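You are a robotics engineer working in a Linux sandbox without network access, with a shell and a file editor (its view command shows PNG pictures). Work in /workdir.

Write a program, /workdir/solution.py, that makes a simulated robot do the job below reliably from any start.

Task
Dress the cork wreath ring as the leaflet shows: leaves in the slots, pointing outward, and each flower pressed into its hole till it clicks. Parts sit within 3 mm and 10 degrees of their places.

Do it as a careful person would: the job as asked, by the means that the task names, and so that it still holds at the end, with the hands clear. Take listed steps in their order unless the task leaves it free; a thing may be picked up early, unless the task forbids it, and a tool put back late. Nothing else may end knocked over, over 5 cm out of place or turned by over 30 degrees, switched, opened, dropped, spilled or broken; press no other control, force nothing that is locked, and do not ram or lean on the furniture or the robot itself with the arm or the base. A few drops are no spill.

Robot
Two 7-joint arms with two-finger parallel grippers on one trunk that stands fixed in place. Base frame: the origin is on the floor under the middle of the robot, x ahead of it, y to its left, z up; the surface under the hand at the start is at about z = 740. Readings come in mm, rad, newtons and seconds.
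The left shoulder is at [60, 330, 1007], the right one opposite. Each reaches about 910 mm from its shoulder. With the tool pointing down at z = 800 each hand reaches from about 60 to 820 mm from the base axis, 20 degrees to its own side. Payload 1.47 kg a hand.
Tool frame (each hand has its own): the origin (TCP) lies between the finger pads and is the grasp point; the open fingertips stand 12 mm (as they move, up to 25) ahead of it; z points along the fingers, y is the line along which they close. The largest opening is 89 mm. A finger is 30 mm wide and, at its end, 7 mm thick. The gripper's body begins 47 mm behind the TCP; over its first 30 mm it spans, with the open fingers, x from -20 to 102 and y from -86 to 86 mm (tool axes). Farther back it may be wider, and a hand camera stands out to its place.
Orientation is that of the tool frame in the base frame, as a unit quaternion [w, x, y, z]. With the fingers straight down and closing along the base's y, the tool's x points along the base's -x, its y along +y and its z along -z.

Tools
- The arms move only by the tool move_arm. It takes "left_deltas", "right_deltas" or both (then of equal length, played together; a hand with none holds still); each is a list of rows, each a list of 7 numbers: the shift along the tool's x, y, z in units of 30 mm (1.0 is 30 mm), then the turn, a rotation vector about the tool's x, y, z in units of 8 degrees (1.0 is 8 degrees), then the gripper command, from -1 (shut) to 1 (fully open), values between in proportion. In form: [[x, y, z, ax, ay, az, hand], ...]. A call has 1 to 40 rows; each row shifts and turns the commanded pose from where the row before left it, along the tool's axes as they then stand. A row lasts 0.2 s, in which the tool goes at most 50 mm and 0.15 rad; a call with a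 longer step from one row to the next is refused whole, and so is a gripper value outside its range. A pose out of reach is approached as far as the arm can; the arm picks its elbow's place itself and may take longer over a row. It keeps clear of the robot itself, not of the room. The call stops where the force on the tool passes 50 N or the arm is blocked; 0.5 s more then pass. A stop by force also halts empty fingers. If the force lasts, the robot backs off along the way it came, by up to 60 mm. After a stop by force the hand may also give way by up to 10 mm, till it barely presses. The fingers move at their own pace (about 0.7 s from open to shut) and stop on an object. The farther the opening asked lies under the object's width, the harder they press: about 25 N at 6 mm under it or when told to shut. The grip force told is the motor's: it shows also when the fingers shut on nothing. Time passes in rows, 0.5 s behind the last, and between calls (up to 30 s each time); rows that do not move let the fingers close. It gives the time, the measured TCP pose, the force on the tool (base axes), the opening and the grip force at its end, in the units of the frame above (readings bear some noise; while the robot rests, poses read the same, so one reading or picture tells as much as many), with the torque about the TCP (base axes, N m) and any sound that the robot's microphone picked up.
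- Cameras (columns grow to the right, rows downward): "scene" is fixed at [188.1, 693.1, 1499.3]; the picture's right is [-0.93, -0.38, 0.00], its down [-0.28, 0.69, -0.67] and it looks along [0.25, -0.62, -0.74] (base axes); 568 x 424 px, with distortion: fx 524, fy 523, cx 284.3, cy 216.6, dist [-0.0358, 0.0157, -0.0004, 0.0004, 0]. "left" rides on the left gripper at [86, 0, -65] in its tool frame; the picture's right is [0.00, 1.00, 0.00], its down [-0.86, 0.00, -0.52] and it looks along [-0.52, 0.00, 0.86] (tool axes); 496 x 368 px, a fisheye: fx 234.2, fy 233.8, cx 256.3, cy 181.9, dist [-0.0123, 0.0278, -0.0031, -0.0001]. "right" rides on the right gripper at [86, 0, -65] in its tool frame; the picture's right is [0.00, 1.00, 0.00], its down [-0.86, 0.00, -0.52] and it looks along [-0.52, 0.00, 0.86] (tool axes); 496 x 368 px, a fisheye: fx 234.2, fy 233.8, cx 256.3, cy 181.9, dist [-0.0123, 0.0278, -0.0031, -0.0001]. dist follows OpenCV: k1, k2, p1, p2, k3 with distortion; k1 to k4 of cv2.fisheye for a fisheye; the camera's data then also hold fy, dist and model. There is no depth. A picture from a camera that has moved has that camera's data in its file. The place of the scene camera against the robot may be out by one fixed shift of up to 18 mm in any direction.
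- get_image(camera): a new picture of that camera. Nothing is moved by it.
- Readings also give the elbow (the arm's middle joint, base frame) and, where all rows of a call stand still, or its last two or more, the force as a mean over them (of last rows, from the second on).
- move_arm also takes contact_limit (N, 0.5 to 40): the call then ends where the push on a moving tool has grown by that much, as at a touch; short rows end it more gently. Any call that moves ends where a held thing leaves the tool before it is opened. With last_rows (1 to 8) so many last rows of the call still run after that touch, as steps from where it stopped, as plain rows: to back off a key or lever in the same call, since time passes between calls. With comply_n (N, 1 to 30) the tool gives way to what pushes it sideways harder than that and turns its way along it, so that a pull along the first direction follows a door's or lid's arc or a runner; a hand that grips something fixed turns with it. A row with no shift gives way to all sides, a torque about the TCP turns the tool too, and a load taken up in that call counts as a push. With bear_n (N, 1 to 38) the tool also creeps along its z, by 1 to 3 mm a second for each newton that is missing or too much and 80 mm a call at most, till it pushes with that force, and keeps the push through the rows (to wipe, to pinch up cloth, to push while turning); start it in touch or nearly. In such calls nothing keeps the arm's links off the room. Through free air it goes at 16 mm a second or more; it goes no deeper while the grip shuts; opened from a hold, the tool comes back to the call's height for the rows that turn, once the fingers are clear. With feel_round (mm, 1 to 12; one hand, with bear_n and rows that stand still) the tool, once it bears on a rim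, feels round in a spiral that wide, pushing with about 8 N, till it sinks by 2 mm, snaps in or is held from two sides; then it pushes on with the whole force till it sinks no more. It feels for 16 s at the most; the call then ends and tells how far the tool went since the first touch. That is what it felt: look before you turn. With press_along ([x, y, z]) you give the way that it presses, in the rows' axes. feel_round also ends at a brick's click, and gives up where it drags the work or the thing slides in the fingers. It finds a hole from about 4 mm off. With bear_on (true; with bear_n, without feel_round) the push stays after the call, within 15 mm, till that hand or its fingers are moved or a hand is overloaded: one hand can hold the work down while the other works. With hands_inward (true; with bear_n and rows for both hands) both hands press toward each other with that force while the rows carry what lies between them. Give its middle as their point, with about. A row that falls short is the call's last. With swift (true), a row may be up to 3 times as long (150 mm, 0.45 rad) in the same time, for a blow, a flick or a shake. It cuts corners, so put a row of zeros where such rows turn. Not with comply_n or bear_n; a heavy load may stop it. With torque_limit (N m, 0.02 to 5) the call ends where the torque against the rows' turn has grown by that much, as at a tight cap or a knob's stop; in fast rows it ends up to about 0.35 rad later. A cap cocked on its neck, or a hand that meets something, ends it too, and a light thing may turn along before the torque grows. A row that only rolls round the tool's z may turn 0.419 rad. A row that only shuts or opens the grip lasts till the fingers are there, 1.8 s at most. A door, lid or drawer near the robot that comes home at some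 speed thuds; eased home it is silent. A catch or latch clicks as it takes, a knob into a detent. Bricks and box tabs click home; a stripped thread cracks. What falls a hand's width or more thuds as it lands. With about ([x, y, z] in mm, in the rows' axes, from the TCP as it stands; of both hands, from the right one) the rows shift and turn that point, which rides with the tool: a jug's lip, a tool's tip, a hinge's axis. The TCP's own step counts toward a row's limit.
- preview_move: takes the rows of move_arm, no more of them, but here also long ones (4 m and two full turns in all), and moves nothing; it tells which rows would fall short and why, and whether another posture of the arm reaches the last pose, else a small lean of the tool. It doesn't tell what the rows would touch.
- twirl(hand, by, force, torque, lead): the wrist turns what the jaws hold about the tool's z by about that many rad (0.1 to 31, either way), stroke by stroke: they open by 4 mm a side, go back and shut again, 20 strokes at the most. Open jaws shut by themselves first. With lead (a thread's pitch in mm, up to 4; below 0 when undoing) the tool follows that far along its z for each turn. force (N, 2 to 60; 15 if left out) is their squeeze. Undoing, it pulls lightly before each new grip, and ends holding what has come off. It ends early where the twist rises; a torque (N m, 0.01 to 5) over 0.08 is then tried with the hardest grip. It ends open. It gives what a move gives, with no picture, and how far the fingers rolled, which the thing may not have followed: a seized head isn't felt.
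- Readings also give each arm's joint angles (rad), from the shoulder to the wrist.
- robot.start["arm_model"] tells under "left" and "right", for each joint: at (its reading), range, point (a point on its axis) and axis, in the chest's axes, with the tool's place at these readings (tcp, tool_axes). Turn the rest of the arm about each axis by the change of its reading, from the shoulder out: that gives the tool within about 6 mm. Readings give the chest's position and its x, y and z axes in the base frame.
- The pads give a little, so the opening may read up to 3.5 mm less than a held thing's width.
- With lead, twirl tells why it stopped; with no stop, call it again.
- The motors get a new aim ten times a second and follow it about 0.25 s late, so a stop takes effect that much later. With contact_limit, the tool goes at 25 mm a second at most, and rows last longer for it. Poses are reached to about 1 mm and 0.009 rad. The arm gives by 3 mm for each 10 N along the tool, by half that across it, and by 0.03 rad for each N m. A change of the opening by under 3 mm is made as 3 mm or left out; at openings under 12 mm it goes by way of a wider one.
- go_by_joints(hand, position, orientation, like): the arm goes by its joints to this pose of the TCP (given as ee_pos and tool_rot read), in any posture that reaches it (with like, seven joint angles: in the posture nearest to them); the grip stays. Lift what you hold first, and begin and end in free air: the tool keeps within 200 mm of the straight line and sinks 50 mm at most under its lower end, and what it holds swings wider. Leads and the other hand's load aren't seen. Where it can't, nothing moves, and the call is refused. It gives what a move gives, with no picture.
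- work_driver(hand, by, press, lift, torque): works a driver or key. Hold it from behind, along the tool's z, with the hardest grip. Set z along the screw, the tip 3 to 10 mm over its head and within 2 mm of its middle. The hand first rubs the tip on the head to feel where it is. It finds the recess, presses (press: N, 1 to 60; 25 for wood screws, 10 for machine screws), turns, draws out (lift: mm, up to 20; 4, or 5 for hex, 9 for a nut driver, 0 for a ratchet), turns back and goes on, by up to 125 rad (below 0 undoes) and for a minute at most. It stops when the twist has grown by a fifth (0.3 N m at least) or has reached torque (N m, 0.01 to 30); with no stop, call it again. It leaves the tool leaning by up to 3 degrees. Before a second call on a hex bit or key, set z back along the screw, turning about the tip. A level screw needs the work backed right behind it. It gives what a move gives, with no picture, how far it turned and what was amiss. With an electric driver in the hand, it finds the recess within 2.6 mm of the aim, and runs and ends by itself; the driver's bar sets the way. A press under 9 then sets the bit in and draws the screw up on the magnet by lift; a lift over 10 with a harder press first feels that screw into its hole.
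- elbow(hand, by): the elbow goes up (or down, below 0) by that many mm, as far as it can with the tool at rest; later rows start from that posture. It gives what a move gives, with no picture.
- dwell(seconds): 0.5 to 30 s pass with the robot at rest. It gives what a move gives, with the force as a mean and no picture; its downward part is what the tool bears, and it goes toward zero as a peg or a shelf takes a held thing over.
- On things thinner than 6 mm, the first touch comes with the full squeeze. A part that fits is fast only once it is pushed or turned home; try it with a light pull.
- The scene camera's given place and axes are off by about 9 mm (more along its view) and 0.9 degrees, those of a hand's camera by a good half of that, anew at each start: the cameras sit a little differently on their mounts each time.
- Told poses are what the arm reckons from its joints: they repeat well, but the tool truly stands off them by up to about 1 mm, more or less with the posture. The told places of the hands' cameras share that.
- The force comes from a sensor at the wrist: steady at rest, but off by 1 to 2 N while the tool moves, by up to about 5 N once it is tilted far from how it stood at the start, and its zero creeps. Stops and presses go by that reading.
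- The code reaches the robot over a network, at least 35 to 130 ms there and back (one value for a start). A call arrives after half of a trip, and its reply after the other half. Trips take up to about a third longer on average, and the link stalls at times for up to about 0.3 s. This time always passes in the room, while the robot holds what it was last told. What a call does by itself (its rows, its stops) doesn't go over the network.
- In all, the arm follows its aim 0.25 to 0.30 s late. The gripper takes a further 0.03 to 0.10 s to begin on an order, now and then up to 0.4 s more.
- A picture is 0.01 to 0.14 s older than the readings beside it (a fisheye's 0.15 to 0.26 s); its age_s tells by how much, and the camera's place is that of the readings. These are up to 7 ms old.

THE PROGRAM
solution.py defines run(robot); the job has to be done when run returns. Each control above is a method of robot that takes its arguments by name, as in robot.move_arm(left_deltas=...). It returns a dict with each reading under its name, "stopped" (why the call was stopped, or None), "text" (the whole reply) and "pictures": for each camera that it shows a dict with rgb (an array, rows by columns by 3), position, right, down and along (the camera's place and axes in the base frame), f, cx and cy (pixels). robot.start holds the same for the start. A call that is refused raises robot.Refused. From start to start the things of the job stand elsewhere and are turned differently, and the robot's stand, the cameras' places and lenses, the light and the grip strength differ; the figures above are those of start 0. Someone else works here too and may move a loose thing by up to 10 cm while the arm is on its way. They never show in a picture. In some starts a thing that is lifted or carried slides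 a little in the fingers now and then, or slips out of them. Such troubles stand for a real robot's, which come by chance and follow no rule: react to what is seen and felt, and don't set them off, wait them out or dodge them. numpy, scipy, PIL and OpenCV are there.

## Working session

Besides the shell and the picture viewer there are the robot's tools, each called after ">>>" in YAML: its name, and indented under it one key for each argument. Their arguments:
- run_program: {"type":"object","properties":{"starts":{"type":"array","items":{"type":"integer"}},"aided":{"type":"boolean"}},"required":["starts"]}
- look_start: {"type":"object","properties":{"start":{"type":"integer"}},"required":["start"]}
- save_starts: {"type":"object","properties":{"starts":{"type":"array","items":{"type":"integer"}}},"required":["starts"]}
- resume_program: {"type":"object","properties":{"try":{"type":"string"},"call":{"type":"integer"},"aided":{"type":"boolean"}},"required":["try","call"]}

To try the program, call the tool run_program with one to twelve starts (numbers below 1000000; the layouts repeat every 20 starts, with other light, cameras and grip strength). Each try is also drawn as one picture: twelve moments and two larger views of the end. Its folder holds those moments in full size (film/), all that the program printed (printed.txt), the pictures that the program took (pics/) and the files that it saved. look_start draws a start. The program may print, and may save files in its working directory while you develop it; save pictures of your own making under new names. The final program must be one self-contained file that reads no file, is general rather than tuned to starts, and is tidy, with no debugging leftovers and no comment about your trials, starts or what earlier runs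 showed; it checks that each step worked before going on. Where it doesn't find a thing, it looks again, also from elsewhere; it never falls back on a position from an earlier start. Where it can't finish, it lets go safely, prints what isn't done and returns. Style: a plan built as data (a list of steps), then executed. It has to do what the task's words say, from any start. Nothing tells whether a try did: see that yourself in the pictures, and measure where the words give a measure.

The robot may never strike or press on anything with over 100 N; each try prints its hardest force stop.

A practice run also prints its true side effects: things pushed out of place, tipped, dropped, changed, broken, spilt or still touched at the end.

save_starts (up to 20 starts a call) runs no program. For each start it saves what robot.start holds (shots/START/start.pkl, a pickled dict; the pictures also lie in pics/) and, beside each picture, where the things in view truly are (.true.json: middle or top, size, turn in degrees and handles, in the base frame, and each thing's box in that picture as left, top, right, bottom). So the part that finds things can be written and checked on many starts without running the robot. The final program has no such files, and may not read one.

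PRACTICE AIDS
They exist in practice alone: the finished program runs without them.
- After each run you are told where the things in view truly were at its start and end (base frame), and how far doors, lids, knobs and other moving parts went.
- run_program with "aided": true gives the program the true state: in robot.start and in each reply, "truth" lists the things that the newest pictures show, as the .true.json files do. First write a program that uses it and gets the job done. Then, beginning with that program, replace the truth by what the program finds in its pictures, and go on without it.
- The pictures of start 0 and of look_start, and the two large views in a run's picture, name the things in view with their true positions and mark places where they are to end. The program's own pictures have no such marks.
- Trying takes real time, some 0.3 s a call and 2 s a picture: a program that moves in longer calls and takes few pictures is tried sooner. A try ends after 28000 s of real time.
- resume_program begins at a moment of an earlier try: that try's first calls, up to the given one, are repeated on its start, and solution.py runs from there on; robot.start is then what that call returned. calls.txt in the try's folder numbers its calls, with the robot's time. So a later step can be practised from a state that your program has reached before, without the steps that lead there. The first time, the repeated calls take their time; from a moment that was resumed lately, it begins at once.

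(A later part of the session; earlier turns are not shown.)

>>> run_program:
  starts: [20001,21002,22003,23008,24010,25011,26012,27014,28016,29019]
  aided: false

```text
start 20001: the program ran to its end; ended at 1235 s after 817 calls; force stops 0; side effects: none; picture: runs/033_start20001/film.png
truly, at the start (base frame, mm): cork wreath ring middle [413.0, 34.0, 757.0], turned -97.0 degrees; leaf pick middle [296.0, 386.0, 759.0], turned 25.0 degrees; leaf pick middle [309.0, 282.0, 759.0], turned -92.0 degrees; leaf pick middle [264.0, 482.0, 747.0], turned 159.0 degrees; leaf pick middle [553.0, 467.0, 747.0], turned 7.0 degrees; leaf pick middle [433.0, 384.0, 759.0], turned -92.0 degrees; leaf pick middle [429.0, 277.0, 759.0], turned -92.0 degrees; leaf pick middle [493.0, 382.0, 759.0], turned -92.0 degrees; leaf pick middle [489.0, 275.0, 759.0], turned -92.0 degrees; paper rose middle [286.0, -466.0, 765.0], turned 82.0 degrees; paper poppy middle [496.0, -198.0, 769.0], turned -42.0 degrees; paper dahlia middle [385.0, -446.0, 765.0], turned -87.0 degrees; paper poppy middle [441.0, -357.0, 769.0], turned 38.0 degrees; paper rose middle [292.0, -373.0, 762.0], turned 97.0 degrees; paper dahlia middle [432.0, -282.0, 769.0], turned 118.0 degrees; paper poppy middle [476.0, -443.0, 765.0], turned -75.0 degrees
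truly, at the end (base frame, mm): cork wreath ring middle [415.0, 39.0, 757.0], turned -98.0 degrees; leaf pick middle [482.0, -85.0, 765.0], turned -62.0 degrees; leaf pick middle [542.0, -22.0, 765.0], turned -25.0 degrees; leaf pick middle [318.0, -63.0, 765.0], turned -134.0 degrees; leaf pick middle [397.0, -100.0, 765.0], turned -98.0 degrees; leaf pick middle [434.0, 178.0, 765.0], turned 83.0 degrees; leaf pick middle [349.0, 162.0, 765.0], turned 118.0 degrees; leaf pick middle [553.0, 64.0, 765.0], turned 11.0 degrees; leaf pick middle [512.0, 140.0, 765.0], turned 46.0 degrees; paper rose middle [511.0, 26.0, 775.0], turned -176.0 degrees; paper poppy middle [485.0, -28.0, 775.0], turned -21.0 degrees; paper dahlia middle [433.0, -57.0, 775.0], turned -72.0 degrees; paper poppy middle [457.0, 126.0, 775.0], turned 54.0 degrees; paper rose middle [330.0, -7.0, 775.0], turned -96.0 degrees; paper dahlia middle [398.0, 134.0, 775.0], turned 138.0 degrees; paper poppy middle [373.0, -49.0, 775.0], turned -95.0 degrees
The wreath is dressed.

start 21002: the program ran to its end; ended at 1228 s after 768 calls; force stops 0; side effects: none; picture: runs/033_start21002/film.png
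truly, at the start (base frame, mm): cork wreath ring middle [574.0, 136.0, 757.0], turned -175.0 degrees; leaf pick middle [398.0, 481.0, 759.0], turned -86.0 degrees; leaf pick middle [406.0, 374.0, 759.0], turned -86.0 degrees; leaf pick middle [670.0, 549.0, 747.0], turned 23.0 degrees; leaf pick middle [466.0, 378.0, 759.0], turned -86.0 degrees; leaf pick middle [518.0, 489.0, 759.0], turned -86.0 degrees; leaf pick middle [525.0, 382.0, 759.0], turned -86.0 degrees; leaf pick middle [578.0, 493.0, 759.0], turned -86.0 degrees; leaf pick middle [585.0, 386.0, 759.0], turned -86.0 degrees; paper rose middle [405.0, -349.0, 765.0], turned 47.0 degrees; paper poppy middle [400.0, -257.0, 765.0], turned -2.0 degrees; paper dahlia middle [444.0, -178.0, 769.0], turned -7.0 degrees; paper poppy middle [522.0, -250.0, 769.0], turned 33.0 degrees; paper rose middle [368.0, -96.0, 765.0], turned -155.0 degrees; paper dahlia middle [519.0, -175.0, 769.0], turned 113.0 degrees; paper poppy middle [510.0, -358.0, 765.0], turned -141.0 degrees
truly, at the end (base frame, mm): cork wreath ring middle [463.0, 92.0, 757.0], turned -177.0 degrees; leaf pick middle [429.0, -44.0, 765.0], turned -103.0 degrees; leaf pick middle [323.0, 85.0, 765.0], turned -178.0 degrees; leaf pick middle [355.0, 3.0, 765.0], turned -140.0 degrees; leaf pick middle [346.0, 169.0, 765.0], turned 145.0 degrees; leaf pick middle [516.0, -38.0, 765.0], turned -64.0 degrees; leaf pick middle [603.0, 101.0, 765.0], turned 5.0 degrees; leaf pick middle [582.0, 18.0, 765.0], turned -30.0 degrees; leaf pick middle [572.0, 181.0, 765.0], turned 39.0 degrees; paper rose middle [402.0, 167.0, 775.0], turned -105.0 degrees; paper poppy middle [411.0, 10.0, 775.0], turned -60.0 degrees; paper dahlia middle [554.0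, 128.0, 775.0], turned -79.0 degrees; paper poppy middle [557.0, 68.0, 775.0], turned -61.0 degrees; paper rose middle [469.0, -5.0, 775.0], turned 168.0 degrees; paper dahlia middle [525.0, 17.0, 775.0], turned 133.0 degrees; paper poppy middle [370.0, 117.0, 775.0], turned -54.0 degrees
The wreath is dressed.

start 22003: the program ran to its end; ended at 1175 s after 778 calls; force stops 0; side effects: none; picture: runs/033_start22003/film.png
truly, at the start (base frame, mm): cork wreath ring middle [456.0, -20.0, 757.0], turned 24.0 degrees; leaf pick middle [365.0, 350.0, 759.0], turned -90.0 degrees; leaf pick middle [365.0, 243.0, 759.0], turned -90.0 degrees; leaf pick middle [425.0, 389.0, 759.0], turned -48.0 degrees; leaf pick middle [298.0, 330.0, 747.0], turned -128.0 degrees; leaf pick middle [485.0, 350.0, 759.0], turned -90.0 degrees; leaf pick middle [485.0, 243.0, 759.0], turned -90.0 degrees; leaf pick middle [574.0, 315.0, 754.0], turned 154.0 degrees; leaf pick middle [545.0, 243.0, 759.0], turned -90.0 degrees; paper rose middle [311.0, -491.0, 765.0], turned -87.0 degrees; paper poppy middle [583.0, -359.0, 756.0], turned 29.0 degrees; paper dahlia middle [321.0, -405.0, 756.0], turned -117.0 degrees; paper poppy middle [455.0, -425.0, 769.0], turned 30.0 degrees; paper rose middle [380.0, -275.0, 769.0], turned 70.0 degrees; paper dahlia middle [402.0, -509.0, 765.0], turned -103.0 degrees; paper poppy middle [530.0, -425.0, 769.0], turned 150.0 degrees
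truly, at the end (base frame, mm): cork wreath ring middle [457.0, -19.0, 757.0], turned 24.0 degrees; leaf pick middle [443.0, 120.0, 765.0], turned 96.0 degrees; leaf pick middle [364.0, 85.0, 765.0], turned 132.0 degrees; leaf pick middle [320.0, 10.0, 765.0], turned 168.0 degrees; leaf pick middle [328.0, -77.0, 765.0], turned -155.0 degrees; leaf pick middle [527.0, 103.0, 765.0], turned 60.0 degrees; leaf pick middle [585.0, 38.0, 765.0], turned 24.0 degrees; leaf pick middle [387.0, -141.0, 765.0], turned -120.0 degrees; leaf pick middle [594.0, -49.0, 765.0], turned -12.0 degrees; paper rose middle [418.0, 69.0, 775.0], turned -23.0 degrees; paper poppy middle [360.0, -29.0, 775.0], turned 1.0 degrees; paper dahlia middle [385.0, -84.0, 775.0], turned 168.0 degrees; paper poppy middle [477.0, 75.0, 775.0], turned 43.0 degrees; paper rose middle [541.0, -68.0, 775.0], turned 96.0 degrees; paper dahlia middle [373.0, 29.0, 775.0], turned -4.0 degrees; paper poppy middle [553.0, -9.0, 775.0], turned -110.0 degrees
The wreath is dressed.

start 23008: the program ran to its end; ended at 1161 s after 742 calls; force stops 0; side effects: none; picture: runs/033_start23008/film.png
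truly, at the start (base frame, mm): cork wreath ring middle [458.0, 57.0, 757.0], turned 9.0 degrees; leaf pick middle [320.0, 434.0, 759.0], turned -91.0 degrees; leaf pick middle [318.0, 327.0, 759.0], turned -91.0 degrees; leaf pick middle [508.0, 525.0, 747.0], turned -2.0 degrees; leaf pick middle [361.0, 523.0, 747.0], turned -20.0 degrees; leaf pick middle [440.0, 432.0, 759.0], turned -91.0 degrees; leaf pick middle [438.0, 325.0, 759.0], turned -91.0 degrees; leaf pick middle [500.0, 431.0, 759.0], turned -91.0 degrees; leaf pick middle [498.0, 324.0, 759.0], turned -91.0 degrees; paper rose middle [359.0, -357.0, 765.0], turned 21.0 degrees; paper poppy middle [499.0, -167.0, 769.0], turned -55.0 degrees; paper dahlia middle [520.0, -408.0, 765.0], turned -80.0 degrees; paper poppy middle [255.0, -298.0, 765.0], turned 111.0 degrees; paper rose middle [350.0, -153.0, 769.0], turned 65.0 degrees; paper dahlia middle [417.0, -235.0, 769.0], turned 105.0 degrees; paper poppy middle [485.0, -316.0, 769.0], turned 145.0 degrees
truly, at the end (base frame, mm): cork wreath ring middle [457.0, 59.0, 757.0], turned 10.0 degrees; leaf pick middle [332.0, 121.0, 765.0], turned 154.0 degrees; leaf pick middle [393.0, 184.0, 765.0], turned 118.0 degrees; leaf pick middle [360.0, -41.0, 765.0], turned -134.0 degrees; leaf pick middle [319.0, 35.0, 765.0], turned -170.0 degrees; leaf pick middle [583.0, -4.0, 765.0], turned -26.0 degrees; leaf pick middle [596.0, 82.0, 765.0], turned 9.0 degrees; leaf pick middle [478.0, 198.0, 765.0], turned 81.0 degrees; leaf pick middle [556.0, 159.0, 765.0], turned 46.0 degrees; paper rose middle [414.0, -28.0, 775.0], turned -17.0 degrees; paper poppy middle [553.0, 45.0, 775.0], turned -162.0 degrees; paper dahlia middle [371.0, 14.0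, 775.0], turned 93.0 degrees; paper poppy middle [362.0, 73.0, 775.0], turned -173.0 degrees; paper rose middle [527.0, -9.0, 775.0], turned 70.0 degrees; paper dahlia middle [543.0, 104.0, 775.0], turned 7.0 degrees; paper poppy middle [501.0, 146.0, 775.0], turned -73.0 degrees
The wreath is dressed.

start 24010: the program ran to its end; ended at 1258 s after 831 calls; force stops 0; side effects: none; picture: runs/033_start24010/film.png
truly, at the start (base frame, mm): cork wreath ring middle [511.0, 22.0, 757.0], turned -171.0 degrees; leaf pick middle [400.0, 397.0, 759.0], turned 6.0 degrees; leaf pick middle [415.0, 293.0, 759.0], turned -90.0 degrees; leaf pick middle [423.0, 499.0, 747.0], turned 43.0 degrees; leaf pick middle [475.0, 293.0, 759.0], turned -90.0 degrees; leaf pick middle [535.0, 400.0, 759.0], turned -90.0 degrees; leaf pick middle [535.0, 293.0, 759.0], turned -90.0 degrees; leaf pick middle [632.0, 415.0, 754.0], turned -107.0 degrees; leaf pick middle [610.0, 281.0, 759.0], turned 166.0 degrees; paper rose middle [358.0, -345.0, 765.0], turned -109.0 degrees; paper poppy middle [638.0, -203.0, 756.0], turned -102.0 degrees; paper dahlia middle [380.0, -466.0, 765.0], turned -130.0 degrees; paper poppy middle [463.0, -467.0, 765.0], turned 48.0 degrees; paper rose middle [355.0, -250.0, 765.0], turned 161.0 degrees; paper dahlia middle [505.0, -300.0, 769.0], turned 110.0 degrees; paper poppy middle [582.0, -443.0, 765.0], turned 89.0 degrees
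truly, at the end (base frame, mm): cork wreath ring middle [511.0, 23.0, 757.0], turned -172.0 degrees; leaf pick middle [488.0, -115.0, 765.0], turned -100.0 degrees; leaf pick middle [574.0, -102.0, 765.0], turned -64.0 degrees; leaf pick middle [373.0, 2.0, 765.0], turned -171.0 degrees; leaf pick middle [636.0, -41.0, 765.0], turned -28.0 degrees; leaf pick middle [650.0, 44.0, 765.0], turned 9.0 degrees; leaf pick middle [612.0, 121.0, 765.0], turned 45.0 degrees; leaf pick middle [411.0, -75.0, 765.0], turned -135.0 degrees; leaf pick middle [386.0, 88.0, 765.0], turned 153.0 degrees; paper rose middle [443.0, 93.0, 775.0], turned -53.0 degrees; paper poppy middle [467.0, -63.0, 775.0], turned 37.0 degrees; paper dahlia middle [425.0, -20.0, 775.0], turned 26.0 degrees; paper poppy middle [416.0, 40.0, 775.0], turned 153.0 degrees; paper rose middle [526.0, -72.0, 775.0], turned 143.0 degrees; paper dahlia middle [598.0, 67.0, 775.0], turned 53.0 degrees; paper poppy middle [607.0, 7.0, 775.0], turned 16.0 degrees
put: the leaf is no longer where it was
The wreath is dressed.

start 25011: the program ran to its end; ended at 1335 s after 863 calls; force stops 0; side effects: none; picture: runs/033_start25011/film.png
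truly, at the start (base frame, mm): cork wreath ring middle [454.0, 135.0, 757.0], turned -87.0 degrees; leaf pick middle [309.0, 494.0, 759.0], turned -92.0 degrees; leaf pick middle [306.0, 387.0, 759.0], turned -92.0 degrees; leaf pick middle [524.0, 575.0, 747.0], turned -6.0 degrees; leaf pick middle [428.0, 558.0, 747.0], turned 10.0 degrees; leaf pick middle [429.0, 491.0, 759.0], turned -92.0 degrees; leaf pick middle [426.0, 384.0, 759.0], turned -92.0 degrees; leaf pick middle [489.0, 489.0, 759.0], turned -92.0 degrees; leaf pick middle [486.0, 382.0, 759.0], turned -92.0 degrees; paper rose middle [394.0, -343.0, 765.0], turned 81.0 degrees; paper poppy middle [480.0, -125.0, 769.0], turned -50.0 degrees; paper dahlia middle [272.0, -209.0, 756.0], turned -76.0 degrees; paper poppy middle [255.0, -288.0, 765.0], turned -177.0 degrees; paper rose middle [319.0, -333.0, 756.0], turned 173.0 degrees; paper dahlia middle [405.0, -200.0, 769.0], turned 110.0 degrees; paper poppy middle [488.0, -340.0, 765.0], turned 72.0 degrees
truly, at the end (base frame, mm): cork wreath ring middle [439.0, 110.0, 757.0], turned -87.0 degrees; leaf pick middle [350.0, 219.0, 765.0], turned 129.0 degrees; leaf pick middle [528.0, 2.0, 765.0], turned -50.0 degrees; leaf pick middle [447.0, -30.0, 765.0], turned -87.0 degrees; leaf pick middle [363.0, -8.0, 765.0], turned -123.0 degrees; leaf pick middle [515.0, 228.0, 765.0], turned 57.0 degrees; leaf pick middle [431.0, 250.0, 765.0], turned 93.0 degrees; leaf pick middle [575.0, 75.0, 765.0], turned -13.0 degrees; leaf pick middle [569.0, 162.0, 765.0], turned 22.0 degrees; paper rose middle [357.0, 162.0, 775.0], turned -52.0 degrees; paper poppy middle [463.0, 204.0, 775.0], turned 76.0 degrees; paper dahlia middle [474.0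, 20.0, 775.0], turned -64.0 degrees; paper poppy middle [414.0, 16.0, 775.0], turned 113.0 degrees; paper rose middle [364.0, 48.0, 775.0], turned -146.0 degrees; paper dahlia middle [403.0, 200.0, 775.0], turned -74.0 degrees; paper poppy middle [520.0, 58.0, 775.0], turned -40.0 degrees
The wreath is dressed.

start 26012: the program ran to its end; ended at 1169 s after 731 calls; force stops 0; side effects: none; picture: runs/033_start26012/film.png
truly, at the start (base frame, mm): cork wreath ring middle [563.0, -22.0, 757.0], turned 57.0 degrees; leaf pick middle [449.0, 351.0, 759.0], turned 7.0 degrees; leaf pick middle [465.0, 243.0, 759.0], turned -90.0 degrees; leaf pick middle [525.0, 350.0, 759.0], turned -90.0 degrees; leaf pick middle [718.0, 390.0, 747.0], turned 44.0 degrees; leaf pick middle [585.0, 350.0, 759.0], turned -90.0 degrees; leaf pick middle [585.0, 243.0, 759.0], turned -90.0 degrees; leaf pick middle [645.0, 350.0, 759.0], turned -90.0 degrees; leaf pick middle [645.0, 243.0, 759.0], turned -90.0 degrees; paper rose middle [655.0, -475.0, 765.0], turned 27.0 degrees; paper poppy middle [654.0, -270.0, 769.0], turned -51.0 degrees; paper dahlia middle [502.0, -342.0, 769.0], turned -11.0 degrees; paper poppy middle [577.0, -343.0, 769.0], turned 173.0 degrees; paper rose middle [504.0, -267.0, 769.0], turned 69.0 degrees; paper dahlia middle [411.0, -321.0, 765.0], turned -6.0 degrees; paper poppy middle [466.0, -503.0, 765.0], turned 77.0 degrees
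truly, at the end (base frame, mm): cork wreath ring middle [561.0, -22.0, 757.0], turned 59.0 degrees; leaf pick middle [691.0, 32.0, 765.0], turned 23.0 degrees; leaf pick middle [634.0, 98.0, 765.0], turned 59.0 degrees; leaf pick middle [550.0, 117.0, 765.0], turned 95.0 degrees; leaf pick middle [432.0, -77.0, 765.0], turned -157.0 degrees; leaf pick middle [573.0, -162.0, 765.0], turned -85.0 degrees; leaf pick middle [470.0, 84.0, 765.0], turned 131.0 degrees; leaf pick middle [489.0, -142.0, 765.0], turned -121.0 degrees; leaf pick middle [424.0, 10.0, 765.0], turned 167.0 degrees; paper rose middle [478.0, 28.0, 775.0], turned 53.0 degrees; paper poppy middle [524.0, 67.0, 775.0], turned 95.0 degrees; paper dahlia middle [539.0, -117.0, 775.0], turned -36.0 degrees; paper poppy middle [635.0, 41.0, 775.0], turned -68.0 degrees; paper rose middle [599.0, -112.0, 775.0], turned 54.0 degrees; paper dahlia middle [465.0, -30.0, 775.0], turned 98.0 degrees; paper poppy middle [488.0, -86.0, 775.0], turned 46.0 degrees
The wreath is dressed.

start 27014: the program ran to its end; ended at 1402 s after 915 calls; force stops 0; side effects: none; picture: runs/033_start27014/film.png
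truly, at the start (base frame, mm): cork wreath ring middle [439.0, 124.0, 757.0], turned 174.0 degrees; leaf pick middle [357.0, 492.0, 759.0], turned -92.0 degrees; leaf pick middle [353.0, 385.0, 759.0], turned -92.0 degrees; leaf pick middle [314.0, 579.0, 747.0], turned 166.0 degrees; leaf pick middle [413.0, 383.0, 759.0], turned -92.0 degrees; leaf pick middle [477.0, 487.0, 759.0], turned -92.0 degrees; leaf pick middle [473.0, 380.0, 759.0], turned -92.0 degrees; leaf pick middle [575.0, 573.0, 747.0], turned 133.0 degrees; leaf pick middle [600.0, 425.0, 751.0], turned 104.0 degrees; paper rose middle [346.0, -247.0, 765.0], turned 86.0 degrees; paper poppy middle [554.0, -107.0, 769.0], turned -53.0 degrees; paper dahlia middle [393.0, -355.0, 765.0], turned -55.0 degrees; paper poppy middle [474.0, -343.0, 765.0], turned -31.0 degrees; paper rose middle [404.0, -100.0, 769.0], turned 67.0 degrees; paper dahlia middle [476.0, -178.0, 769.0], turned 107.0 degrees; paper poppy middle [311.0, -174.0, 765.0], turned -31.0 degrees
truly, at the end (base frame, mm): cork wreath ring middle [422.0, 112.0, 757.0], turned 174.0 degrees; leaf pick middle [561.0, 97.0, 765.0], turned -6.0 degrees; leaf pick middle [526.0, 18.0, 765.0], turned -41.0 degrees; leaf pick middle [300.0, 42.0, 765.0], turned -150.0 degrees; leaf pick middle [319.0, 207.0, 765.0], turned 137.0 degrees; leaf pick middle [282.0, 128.0, 765.0], turned 173.0 degrees; leaf pick middle [544.0, 181.0, 765.0], turned 30.0 degrees; leaf pick middle [451.0, -25.0, 765.0], turned -78.0 degrees; leaf pick middle [364.0, -16.0, 765.0], turned -114.0 degrees; paper rose middle [411.0, 16.0, 775.0], turned 56.0 degrees; paper poppy middle [510.0, 72.0, 775.0], turned 174.0 degrees; paper dahlia middle [327.0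, 93.0, 775.0], turned 57.0 degrees; paper poppy middle [334.0, 152.0, 775.0], turned 46.0 degrees; paper rose middle [374.0, 197.0, 775.0], turned -122.0 degrees; paper dahlia middle [517.0, 132.0, 775.0], turned -22.0 degrees; paper poppy middle [357.0, 41.0, 775.0], turned 88.0 degrees
put: the leaf does not go into slot 2
The wreath is dressed.

start 28016: the program ran to its end; ended at 1335 s after 845 calls; force stops 0; side effects: none; picture: runs/033_start28016/film.png
truly, at the start (base frame, mm): cork wreath ring middle [491.0, -34.0, 757.0], turned -19.0 degrees; leaf pick middle [407.0, 339.0, 759.0], turned -90.0 degrees; leaf pick middle [406.0, 232.0, 759.0], turned -90.0 degrees; leaf pick middle [654.0, 335.0, 747.0], turned -103.0 degrees; leaf pick middle [452.0, 451.0, 747.0], turned 98.0 degrees; leaf pick middle [527.0, 339.0, 759.0], turned -90.0 degrees; leaf pick middle [526.0, 232.0, 759.0], turned -90.0 degrees; leaf pick middle [587.0, 338.0, 759.0], turned -90.0 degrees; leaf pick middle [616.0, 255.0, 754.0], turned -137.0 degrees; paper rose middle [367.0, -386.0, 756.0], turned 98.0 degrees; paper poppy middle [575.0, -261.0, 769.0], turned -50.0 degrees; paper dahlia middle [634.0, -419.0, 756.0], turned 79.0 degrees; paper poppy middle [500.0, -411.0, 769.0], turned 30.0 degrees; paper rose middle [367.0, -315.0, 756.0], turned 30.0 degrees; paper dahlia middle [500.0, -336.0, 769.0], turned 110.0 degrees; paper poppy middle [619.0, -511.0, 765.0], turned 179.0 degrees
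truly, at the end (base frame, mm): cork wreath ring middle [493.0, -33.0, 757.0], turned -19.0 degrees; leaf pick middle [495.0, 107.0, 765.0], turned 89.0 degrees; leaf pick middle [626.0, -79.0, 765.0], turned -19.0 degrees; leaf pick middle [360.0, 13.0, 765.0], turned 160.0 degrees; leaf pick middle [359.0, -74.0, 765.0], turned -164.0 degrees; leaf pick middle [627.0, 8.0, 765.0], turned 18.0 degrees; leaf pick middle [577.0, 79.0, 765.0], turned 53.0 degrees; leaf pick middle [574.0, -148.0, 765.0], turned -55.0 degrees; leaf pick middle [413.0, 82.0, 765.0], turned 125.0 degrees; paper rose middle [521.0, -126.0, 775.0], turned 112.0 degrees; paper poppy middle [572.0, 22.0, 775.0], turned -110.0 degrees; paper dahlia middle [396.0, -32.0, 775.0], turned -6.0 degrees; paper poppy middle [570.0, -92.0, 775.0], turned 73.0 degrees; paper rose middle [413.0, -89.0, 775.0], turned -51.0 degrees; paper dahlia middle [590.0, -35.0, 775.0], turned -175.0 degrees; paper poppy middle [415.0, 25.0, 775.0], turned -72.0 degrees
The wreath is dressed.

start 29019: the program ran to its end; ended at 1246 s after 806 calls; force stops 0; side effects: none; picture: runs/033_start29019/film.png
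truly, at the start (base frame, mm): cork wreath ring middle [454.0, 4.0, 757.0], turned 148.0 degrees; leaf pick middle [365.0, 400.0, 759.0], turned -90.0 degrees; leaf pick middle [291.0, 261.0, 751.0], turned -86.0 degrees; leaf pick middle [343.0, 475.0, 747.0], turned -45.0 degrees; leaf pick middle [425.0, 293.0, 759.0], turned -90.0 degrees; leaf pick middle [485.0, 400.0, 759.0], turned -90.0 degrees; leaf pick middle [485.0, 293.0, 759.0], turned -90.0 degrees; leaf pick middle [648.0, 415.0, 751.0], turned -28.0 degrees; leaf pick middle [545.0, 293.0, 759.0], turned -90.0 degrees; paper rose middle [305.0, -368.0, 765.0], turned 63.0 degrees; paper poppy middle [392.0, -462.0, 765.0], turned 44.0 degrees; paper dahlia middle [380.0, -300.0, 769.0], turned -10.0 degrees; paper poppy middle [455.0, -375.0, 769.0], turned 30.0 degrees; paper rose middle [380.0, -225.0, 769.0], turned 70.0 degrees; paper dahlia middle [306.0, -236.0, 765.0], turned 66.0 degrees; paper poppy middle [537.0, -424.0, 765.0], turned -53.0 degrees
truly, at the end (base frame, mm): cork wreath ring middle [455.0, 10.0, 757.0], turned 148.0 degrees; leaf pick middle [508.0, -120.0, 765.0], turned -68.0 degrees; leaf pick middle [422.0, -127.0, 765.0], turned -104.0 degrees; leaf pick middle [315.0, 0.0, 765.0], turned -176.0 degrees; leaf pick middle [336.0, 84.0, 765.0], turned 148.0 degrees; leaf pick middle [574.0, -64.0, 765.0], turned -32.0 degrees; leaf pick middle [402.0, 140.0, 765.0], turned 112.0 degrees; leaf pick middle [347.0, -81.0, 765.0], turned -140.0 degrees; leaf pick middle [595.0, 20.0, 765.0], turned 4.0 degrees; paper rose middle [404.0, -72.0, 775.0], turned 35.0 degrees; paper poppy middle [365.0, -27.0, 775.0], turned -179.0 degrees; paper dahlia middle [549.0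, -13.0, 775.0], turned 55.0 degrees; paper poppy middle [392.0, 84.0, 775.0], turned 80.0 degrees; paper rose middle [448.0, 107.0, 775.0], turned 57.0 degrees; paper dahlia middle [462.0, -87.0, 775.0], turned 45.0 degrees; paper poppy middle [518.0, -64.0, 775.0], turned -8.0 degrees
The wreath is dressed.
```

```bash
cd /workdir; ls runs/033_start20001 runs/033_start20001/film | head -50; for d in runs/033*; do echo $d; grep -c -i "snap\|click" $d/calls.txt; grep -i -c "thud" $d/calls.txt; done; head -c 600 runs/033_start20001/calls.txt
```

```text
runs/033_start20001:
calls.txt
film
film.png
pics
printed.txt
solution.py

runs/033_start20001/film:
00_0s.png
01_36s.png
02_85s.png
03_128s.png
04_207s.png
05_293s.png
06_452s.png
07_621s.png
08_766s.png
09_895s.png
10_1106s.png
11_1235s.png
runs/033_start20001
0
0
runs/033_start21002
0
0
runs/033_start22003
0
0
runs/033_start23008
0
0
runs/033_start24010
0
0
runs/033_start25011
0
0
runs/033_start26012
0
0
runs/033_start27014
0
0
runs/033_start28016
0
0
runs/033_start29019
0
0
1 3.5 s go_by_joints
2 4.7 s move_arm
3 8.5 s go_by_joints
4 9.7 s move_arm
5 12.3 s go_by_joints
6 13.5 s move_arm
7 13.6 s get_image
8 15.8 s go_by_joints
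9 17.0 s move_arm
10 17.1 s get_image
11 18.8 s go_by_joints
12 20.1 s move_arm
13 20.1 s get_image
14 22.6 s go_by_joints
15 23.9 s move_arm
16 23.9 s get_image
17 26.6 s go_by_joints
18 27.8 s move_arm
19 27.8 s get_image
20 29.5 s go_by_joints
21 30.7 s move_arm
22 30.8 s get_image
23 35.8 s go_by_joints
24 37.0 s move_arm
25 39.8 s go_by_joints
26 41.0 s move_arm
27 41.0 s get_image
28 43.1 s go_by_joints
29 44.4 s move_arm
30 44.4 s g
```

```bash
cd /workdir; cat > chk.py <<'E'
import numpy as np
D={
20001:((415,39,-98),[(482,-85,-62),(542,-22,-25),(318,-63,-134),(397,-100,-98),(434,178,83),(349,162,118),(553,64,11),(512,140,46)],[(511,26),(485,-28),(433,-57),(457,126),(330,-7),(398,134),(373,-49)]),
21002:((463,92,-177),[(429,-44,-103),(323,85,-178),(355,3,-140),(346,169,145),(516,-38,-64),(603,101,5),(582,18,-30),(572,181,39)],[(402,167),(411,10),(554,128),(557,68),(469,-5),(525,17),(370,117)]),
22003:((457,-19,24),[(443,120,96),(364,85,132),(320,10,168),(328,-77,-155),(527,103,60),(585,38,24),(387,-141,-120),(594,-49,-12)],[(418,69),(360,-29),(385,-84),(477,75),(541,-68),(373,29),(553,-9)]),
23008:((457,59,10),[(332,121,154),(393,184,118),(360,-41,-134),(319,35,-170),(583,-4,-26),(596,82,9),(478,198,81),(556,159,46)],[(414,-28),(553,45),(371,14),(362,73),(527,-9),(543,104),(501,146)]),
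24010:((511,23,-172),[(488,-115,-100),(574,-102,-64),(373,2,-171),(636,-41,-28),(650,44,9),(612,121,45),(411,-75,-135),(386,88,153)],[(443,93),(467,-63),(425,-20),(416,40),(526,-72),(598,67),(607,7)]),
25011:((439,110,-87),[(350,219,129),(528,2,-50),(447,-30,-87),(363,-8,-123),(515,228,57),(431,250,93),(575,75,-13),(569,162,22)],[(357,162),(463,204),(474,20),(414,16),(364,48),(403,200),(520,58)]),
26012:((561,-22,59),[(691,32,23),(634,98,59),(550,117,95),(432,-77,-157),(573,-162,-85),(470,84,131),(489,-142,-121),(424,10,167)],[(478,28),(524,67),(539,-117),(635,41),(599,-112),(465,-30),(488,-86)]),
27014:((422,112,174),[(561,97,-6),(526,18,-41),(300,42,-150),(319,207,137),(282,128,173),(544,181,30),(451,-25,-78),(364,-16,-114)],[(411,16),(510,72),(327,93),(334,152),(374,197),(517,132),(357,41)]),
28016:((493,-33,-19),[(495,107,89),(626,-79,-19),(360,13,160),(359,-74,-164),(627,8,18),(577,79,53),(574,-148,-55),(413,82,125)],[(521,-126),(572,22),(396,-32),(570,-92),(413,-89),(590,-35),(415,25)]),
29019:((455,10,148),[(508,-120,-68),(422,-127,-104),(315,0,-176),(336,84,148),(574,-64,-32),(402,140,112),(347,-81,-140),(595,20,4)],[(404,-72),(365,-27),(549,-13),(392,84),(448,107),(462,-87),(518,-64)]),
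}
K='rose poppy dahlia poppy rose dahlia poppy'.split()
want={1:'rose',5:'rose',9:'rose',2:'poppy',4:'poppy',7:'poppy',3:'dahlia',6:'dahlia',8:'dahlia'}
w=lambda a:(a+180)%360-180
for s,(r,L,F) in D.items():
    c=np.array(r[:2]); bow=r[2]-90
    e=[];a=[];sl=[]
    for x,y,t in L:
        v=np.array([x,y])-c; ang=np.degrees(np.arctan2(v[1],v[0])); k=round(((ang-bow)%360-54)/36); sl.append(k+1)
        g=bow+54+36*k; e.append(np.linalg.norm(v-139.7*np.array([np.cos(np.radians(g)),np.sin(np.radians(g))]))); a.append(abs(w(t-g)))
    f=[];ok=[]
    for (x,y),kd in zip(F,K):
        v=np.array([x,y])-c; ang=np.degrees(np.arctan2(v[1],v[0])); k=round(((ang-bow)%360)/36); g=np.radians(bow+36*k)
        f.append(np.linalg.norm(v-96.3*np.array([np.cos(g),np.sin(g)]))); ok.append(want.get(k)==kd)
    print(s,sorted(sl),'leaf mm %.1f deg %.0f flower mm %.1f'%(max(e),max(a),max(f)),all(ok))
E
python3 chk.py
```

```text
20001 [1, 2, 3, 4, 5, 6, 7, 8] leaf mm 1.6 deg 1 flower mm 1.7 True
21002 [1, 2, 3, 4, 5, 6, 7, 8] leaf mm 3.0 deg 5 flower mm 1.8 True
22003 [1, 2, 3, 4, 5, 6, 7, 8] leaf mm 1.8 deg 1 flower mm 1.2 True
23008 [1, 2, 3, 4, 5, 6, 7, 8] leaf mm 2.3 deg 1 flower mm 1.8 True
24010 [1, 2, 3, 4, 5, 6, 7, 8] leaf mm 2.3 deg 1 flower mm 1.8 True
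25011 [1, 2, 3, 4, 5, 6, 7, 8] leaf mm 2.0 deg 2 flower mm 1.5 True
26012 [1, 2, 3, 4, 5, 6, 7, 8] leaf mm 1.5 deg 0 flower mm 1.4 True
27014 [1, 2, 3, 4, 5, 6, 7, 8] leaf mm 1.8 deg 1 flower mm 1.6 True
28016 [1, 2, 3, 4, 5, 6, 7, 8] leaf mm 1.0 deg 1 flower mm 1.4 True
29019 [1, 2, 3, 4, 5, 6, 7, 8] leaf mm 1.7 deg 0 flower mm 1.2 True
```

```bash
cd /workdir; cat >> chk.py <<'E'
from scipy.optimize import least_squares
print('ring pose fitted to the flowers')
u=lambda a:np.array([np.cos(np.radians(a)),np.sin(np.radians(a))])
for s,(r,L,F) in D.items():
    c=np.array(r[:2],float); bow=r[2]-90
    ks=[round(((np.degrees(np.arctan2(y-c[1],x-c[0]))-bow)%360)/36) for x,y in F]
    p=least_squares(lambda p:np.concatenate([p[:2]+96.3*u(p[2]+36*k)-f for k,f in zip(ks,F)]),[*c,bow]).x
    out=[]
    for x,y,t in L:
        v=np.array([x,y])-p[:2]; k=round(((np.degrees(np.arctan2(v[1],v[0]))-p[2])%360-54)/36); g=p[2]+54+36*k
        out.append((k+1,np.linalg.norm(v-139.7*u(g)),np.linalg.norm(v-25.3*u(t)-114.4*u(g)),w(t-g)))
    print(s,np.round(p-[*c,bow],1),' '.join('%d:%.1f/%.1f/%+.0f'%o for o in sorted(out)))
E
python3 chk.py | tail -11
python3 - <<'E'
import cv2,glob,numpy as np
im=cv2.imread('runs/033_start21002/film.png'); print(im.shape)
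E
```

```text
ring pose fitted to the flowers
20001 [ 0.2 -0.4  0.4] 1:0.9/0.9/-0 2:0.4/0.5/-0 3:0.8/0.8/-0 4:0.8/0.8/+1 5:0.5/0.4/+1 6:0.5/0.5/-0 7:1.0/1.0/+1 8:0.5/0.4/-0
21002 [0.5 0.  0.4] 1:1.7/0.9/-2 2:1.6/1.2/-1 3:0.7/0.7/+1 4:1.1/0.7/+2 5:1.6/0.8/+5 6:1.5/0.4/+3 7:0.8/0.1/+2 8:0.6/0.6/-0
22003 [-0.2 -0.3 -0.1] 1:0.8/0.8/+0 2:0.8/0.8/+0 3:1.4/1.4/+0 4:0.7/0.7/+0 5:0.6/0.7/+0 6:0.2/0.2/+0 7:1.5/1.4/+1 8:0.9/0.8/+0
23008 [ 0.5 -0.1 -0.4] 1:0.9/1.0/+0 2:0.8/0.8/-1 3:0.8/0.9/+0 4:0.9/0.9/-1 5:1.3/1.4/+0 6:0.3/0.3/+0 7:1.0/0.9/+0 8:0.3/0.2/+0
24010 [0.4 0.4 0.5] 1:1.4/1.4/+0 2:0.7/0.5/+0 3:0.9/1.0/+0 4:0.8/0.7/-1 5:0.5/0.5/-1 6:0.7/0.8/-1 7:0.5/0.6/+0 8:1.1/1.3/+0
25011 [-0.5 -0.1  0.5] 1:0.4/0.3/-0 2:0.5/0.5/-0 3:0.7/0.6/+1 4:1.3/1.3/+2 5:1.1/0.9/+1 6:1.5/1.3/-0 7:1.2/1.1/-0 8:1.4/1.2/-0
26012 [ 0.2 -0.5 -0.3] 1:1.1/1.1/+0 2:1.1/1.1/+0 3:0.4/0.5/+0 4:0.6/0.7/+0 5:1.3/1.3/+0 6:0.6/0.6/+0 7:0.3/0.2/+0 8:0.4/0.4/+0
27014 [-0.1  0.3 -0.4] 1:0.5/0.3/-1 2:1.1/1.1/-1 3:1.4/1.3/+0 4:1.1/1.1/+0 5:1.2/1.0/+0 6:1.0/0.8/+1 7:0.4/0.3/+0 8:0.7/0.8/+0
28016 [-0.3 -0.6 -0. ] 1:1.2/1.2/+0 2:1.2/1.2/+0 3:1.0/0.9/+1 4:1.0/1.0/+0 5:0.9/0.9/+0 6:1.2/1.2/+0 7:1.2/1.0/-1 8:0.4/0.0/-1
29019 [-0.1 -0.1  0.3] 1:0.8/0.8/-0 2:0.6/0.5/-0 3:0.8/0.7/-0 4:1.4/1.4/-0 5:1.2/1.3/-0 6:0.6/0.6/-0 7:0.5/0.5/-0 8:0.8/0.8/-0
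(1000, 1280, 3)
```

View /workdir/runs/033_start21002/film.png

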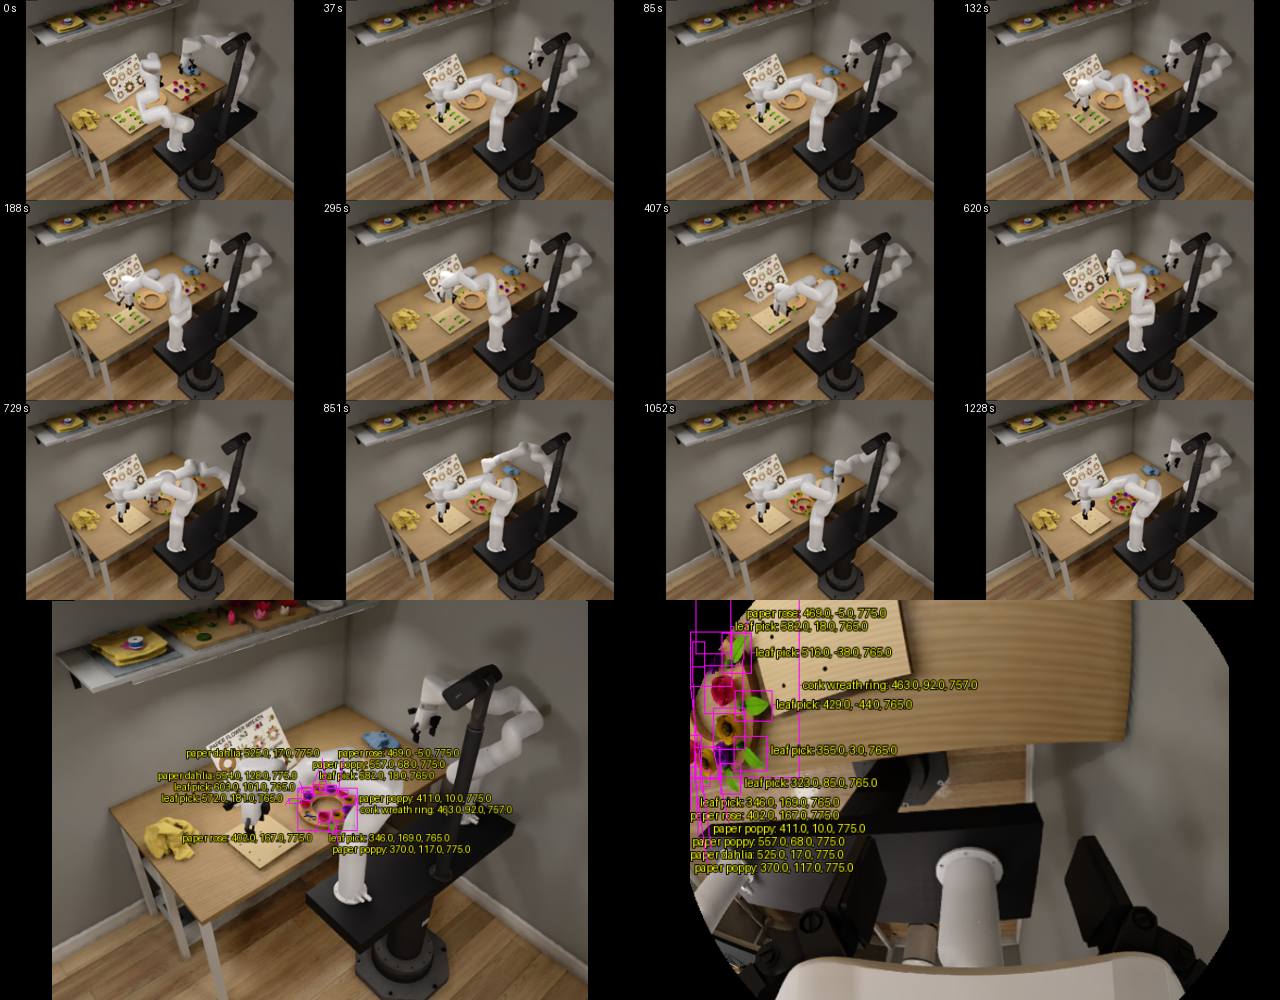

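```bash
cd /workdir; ls runs/033_start20001/pics | tail -6; python3 - <<'E'
import cv2,glob,numpy as np
ims=[]
for d in sorted(glob.glob('runs/033*')):
    fs=sorted(glob.glob(d+'/pics/*_right.png')+glob.glob(d+'/pics/*_left.png')+glob.glob(d+'/pics/*_right.jpg')+glob.glob(d+'/pics/*_left.jpg'),key=lambda f:int(f.split('/')[-1].split('_')[0]))
    im=cv2.imread(fs[-1])[40:320,110:400]; im=cv2.resize(im,None,fx=1.4,fy=1.4,interpolation=cv2.INTER_CUBIC)
    cv2.putText(im,d[-5:]+' '+fs[-1].split('/')[-1],(4,16),0,.55,(0,255,255),1); ims.append(im)
cv2.imwrite('v/ends.png',np.vstack([np.hstack(ims[:5]),np.hstack(ims[5:])]))
E
```

```text
868_right.json
868_right.png
869_right.json
869_right.png
873_right.json
873_right.png
```

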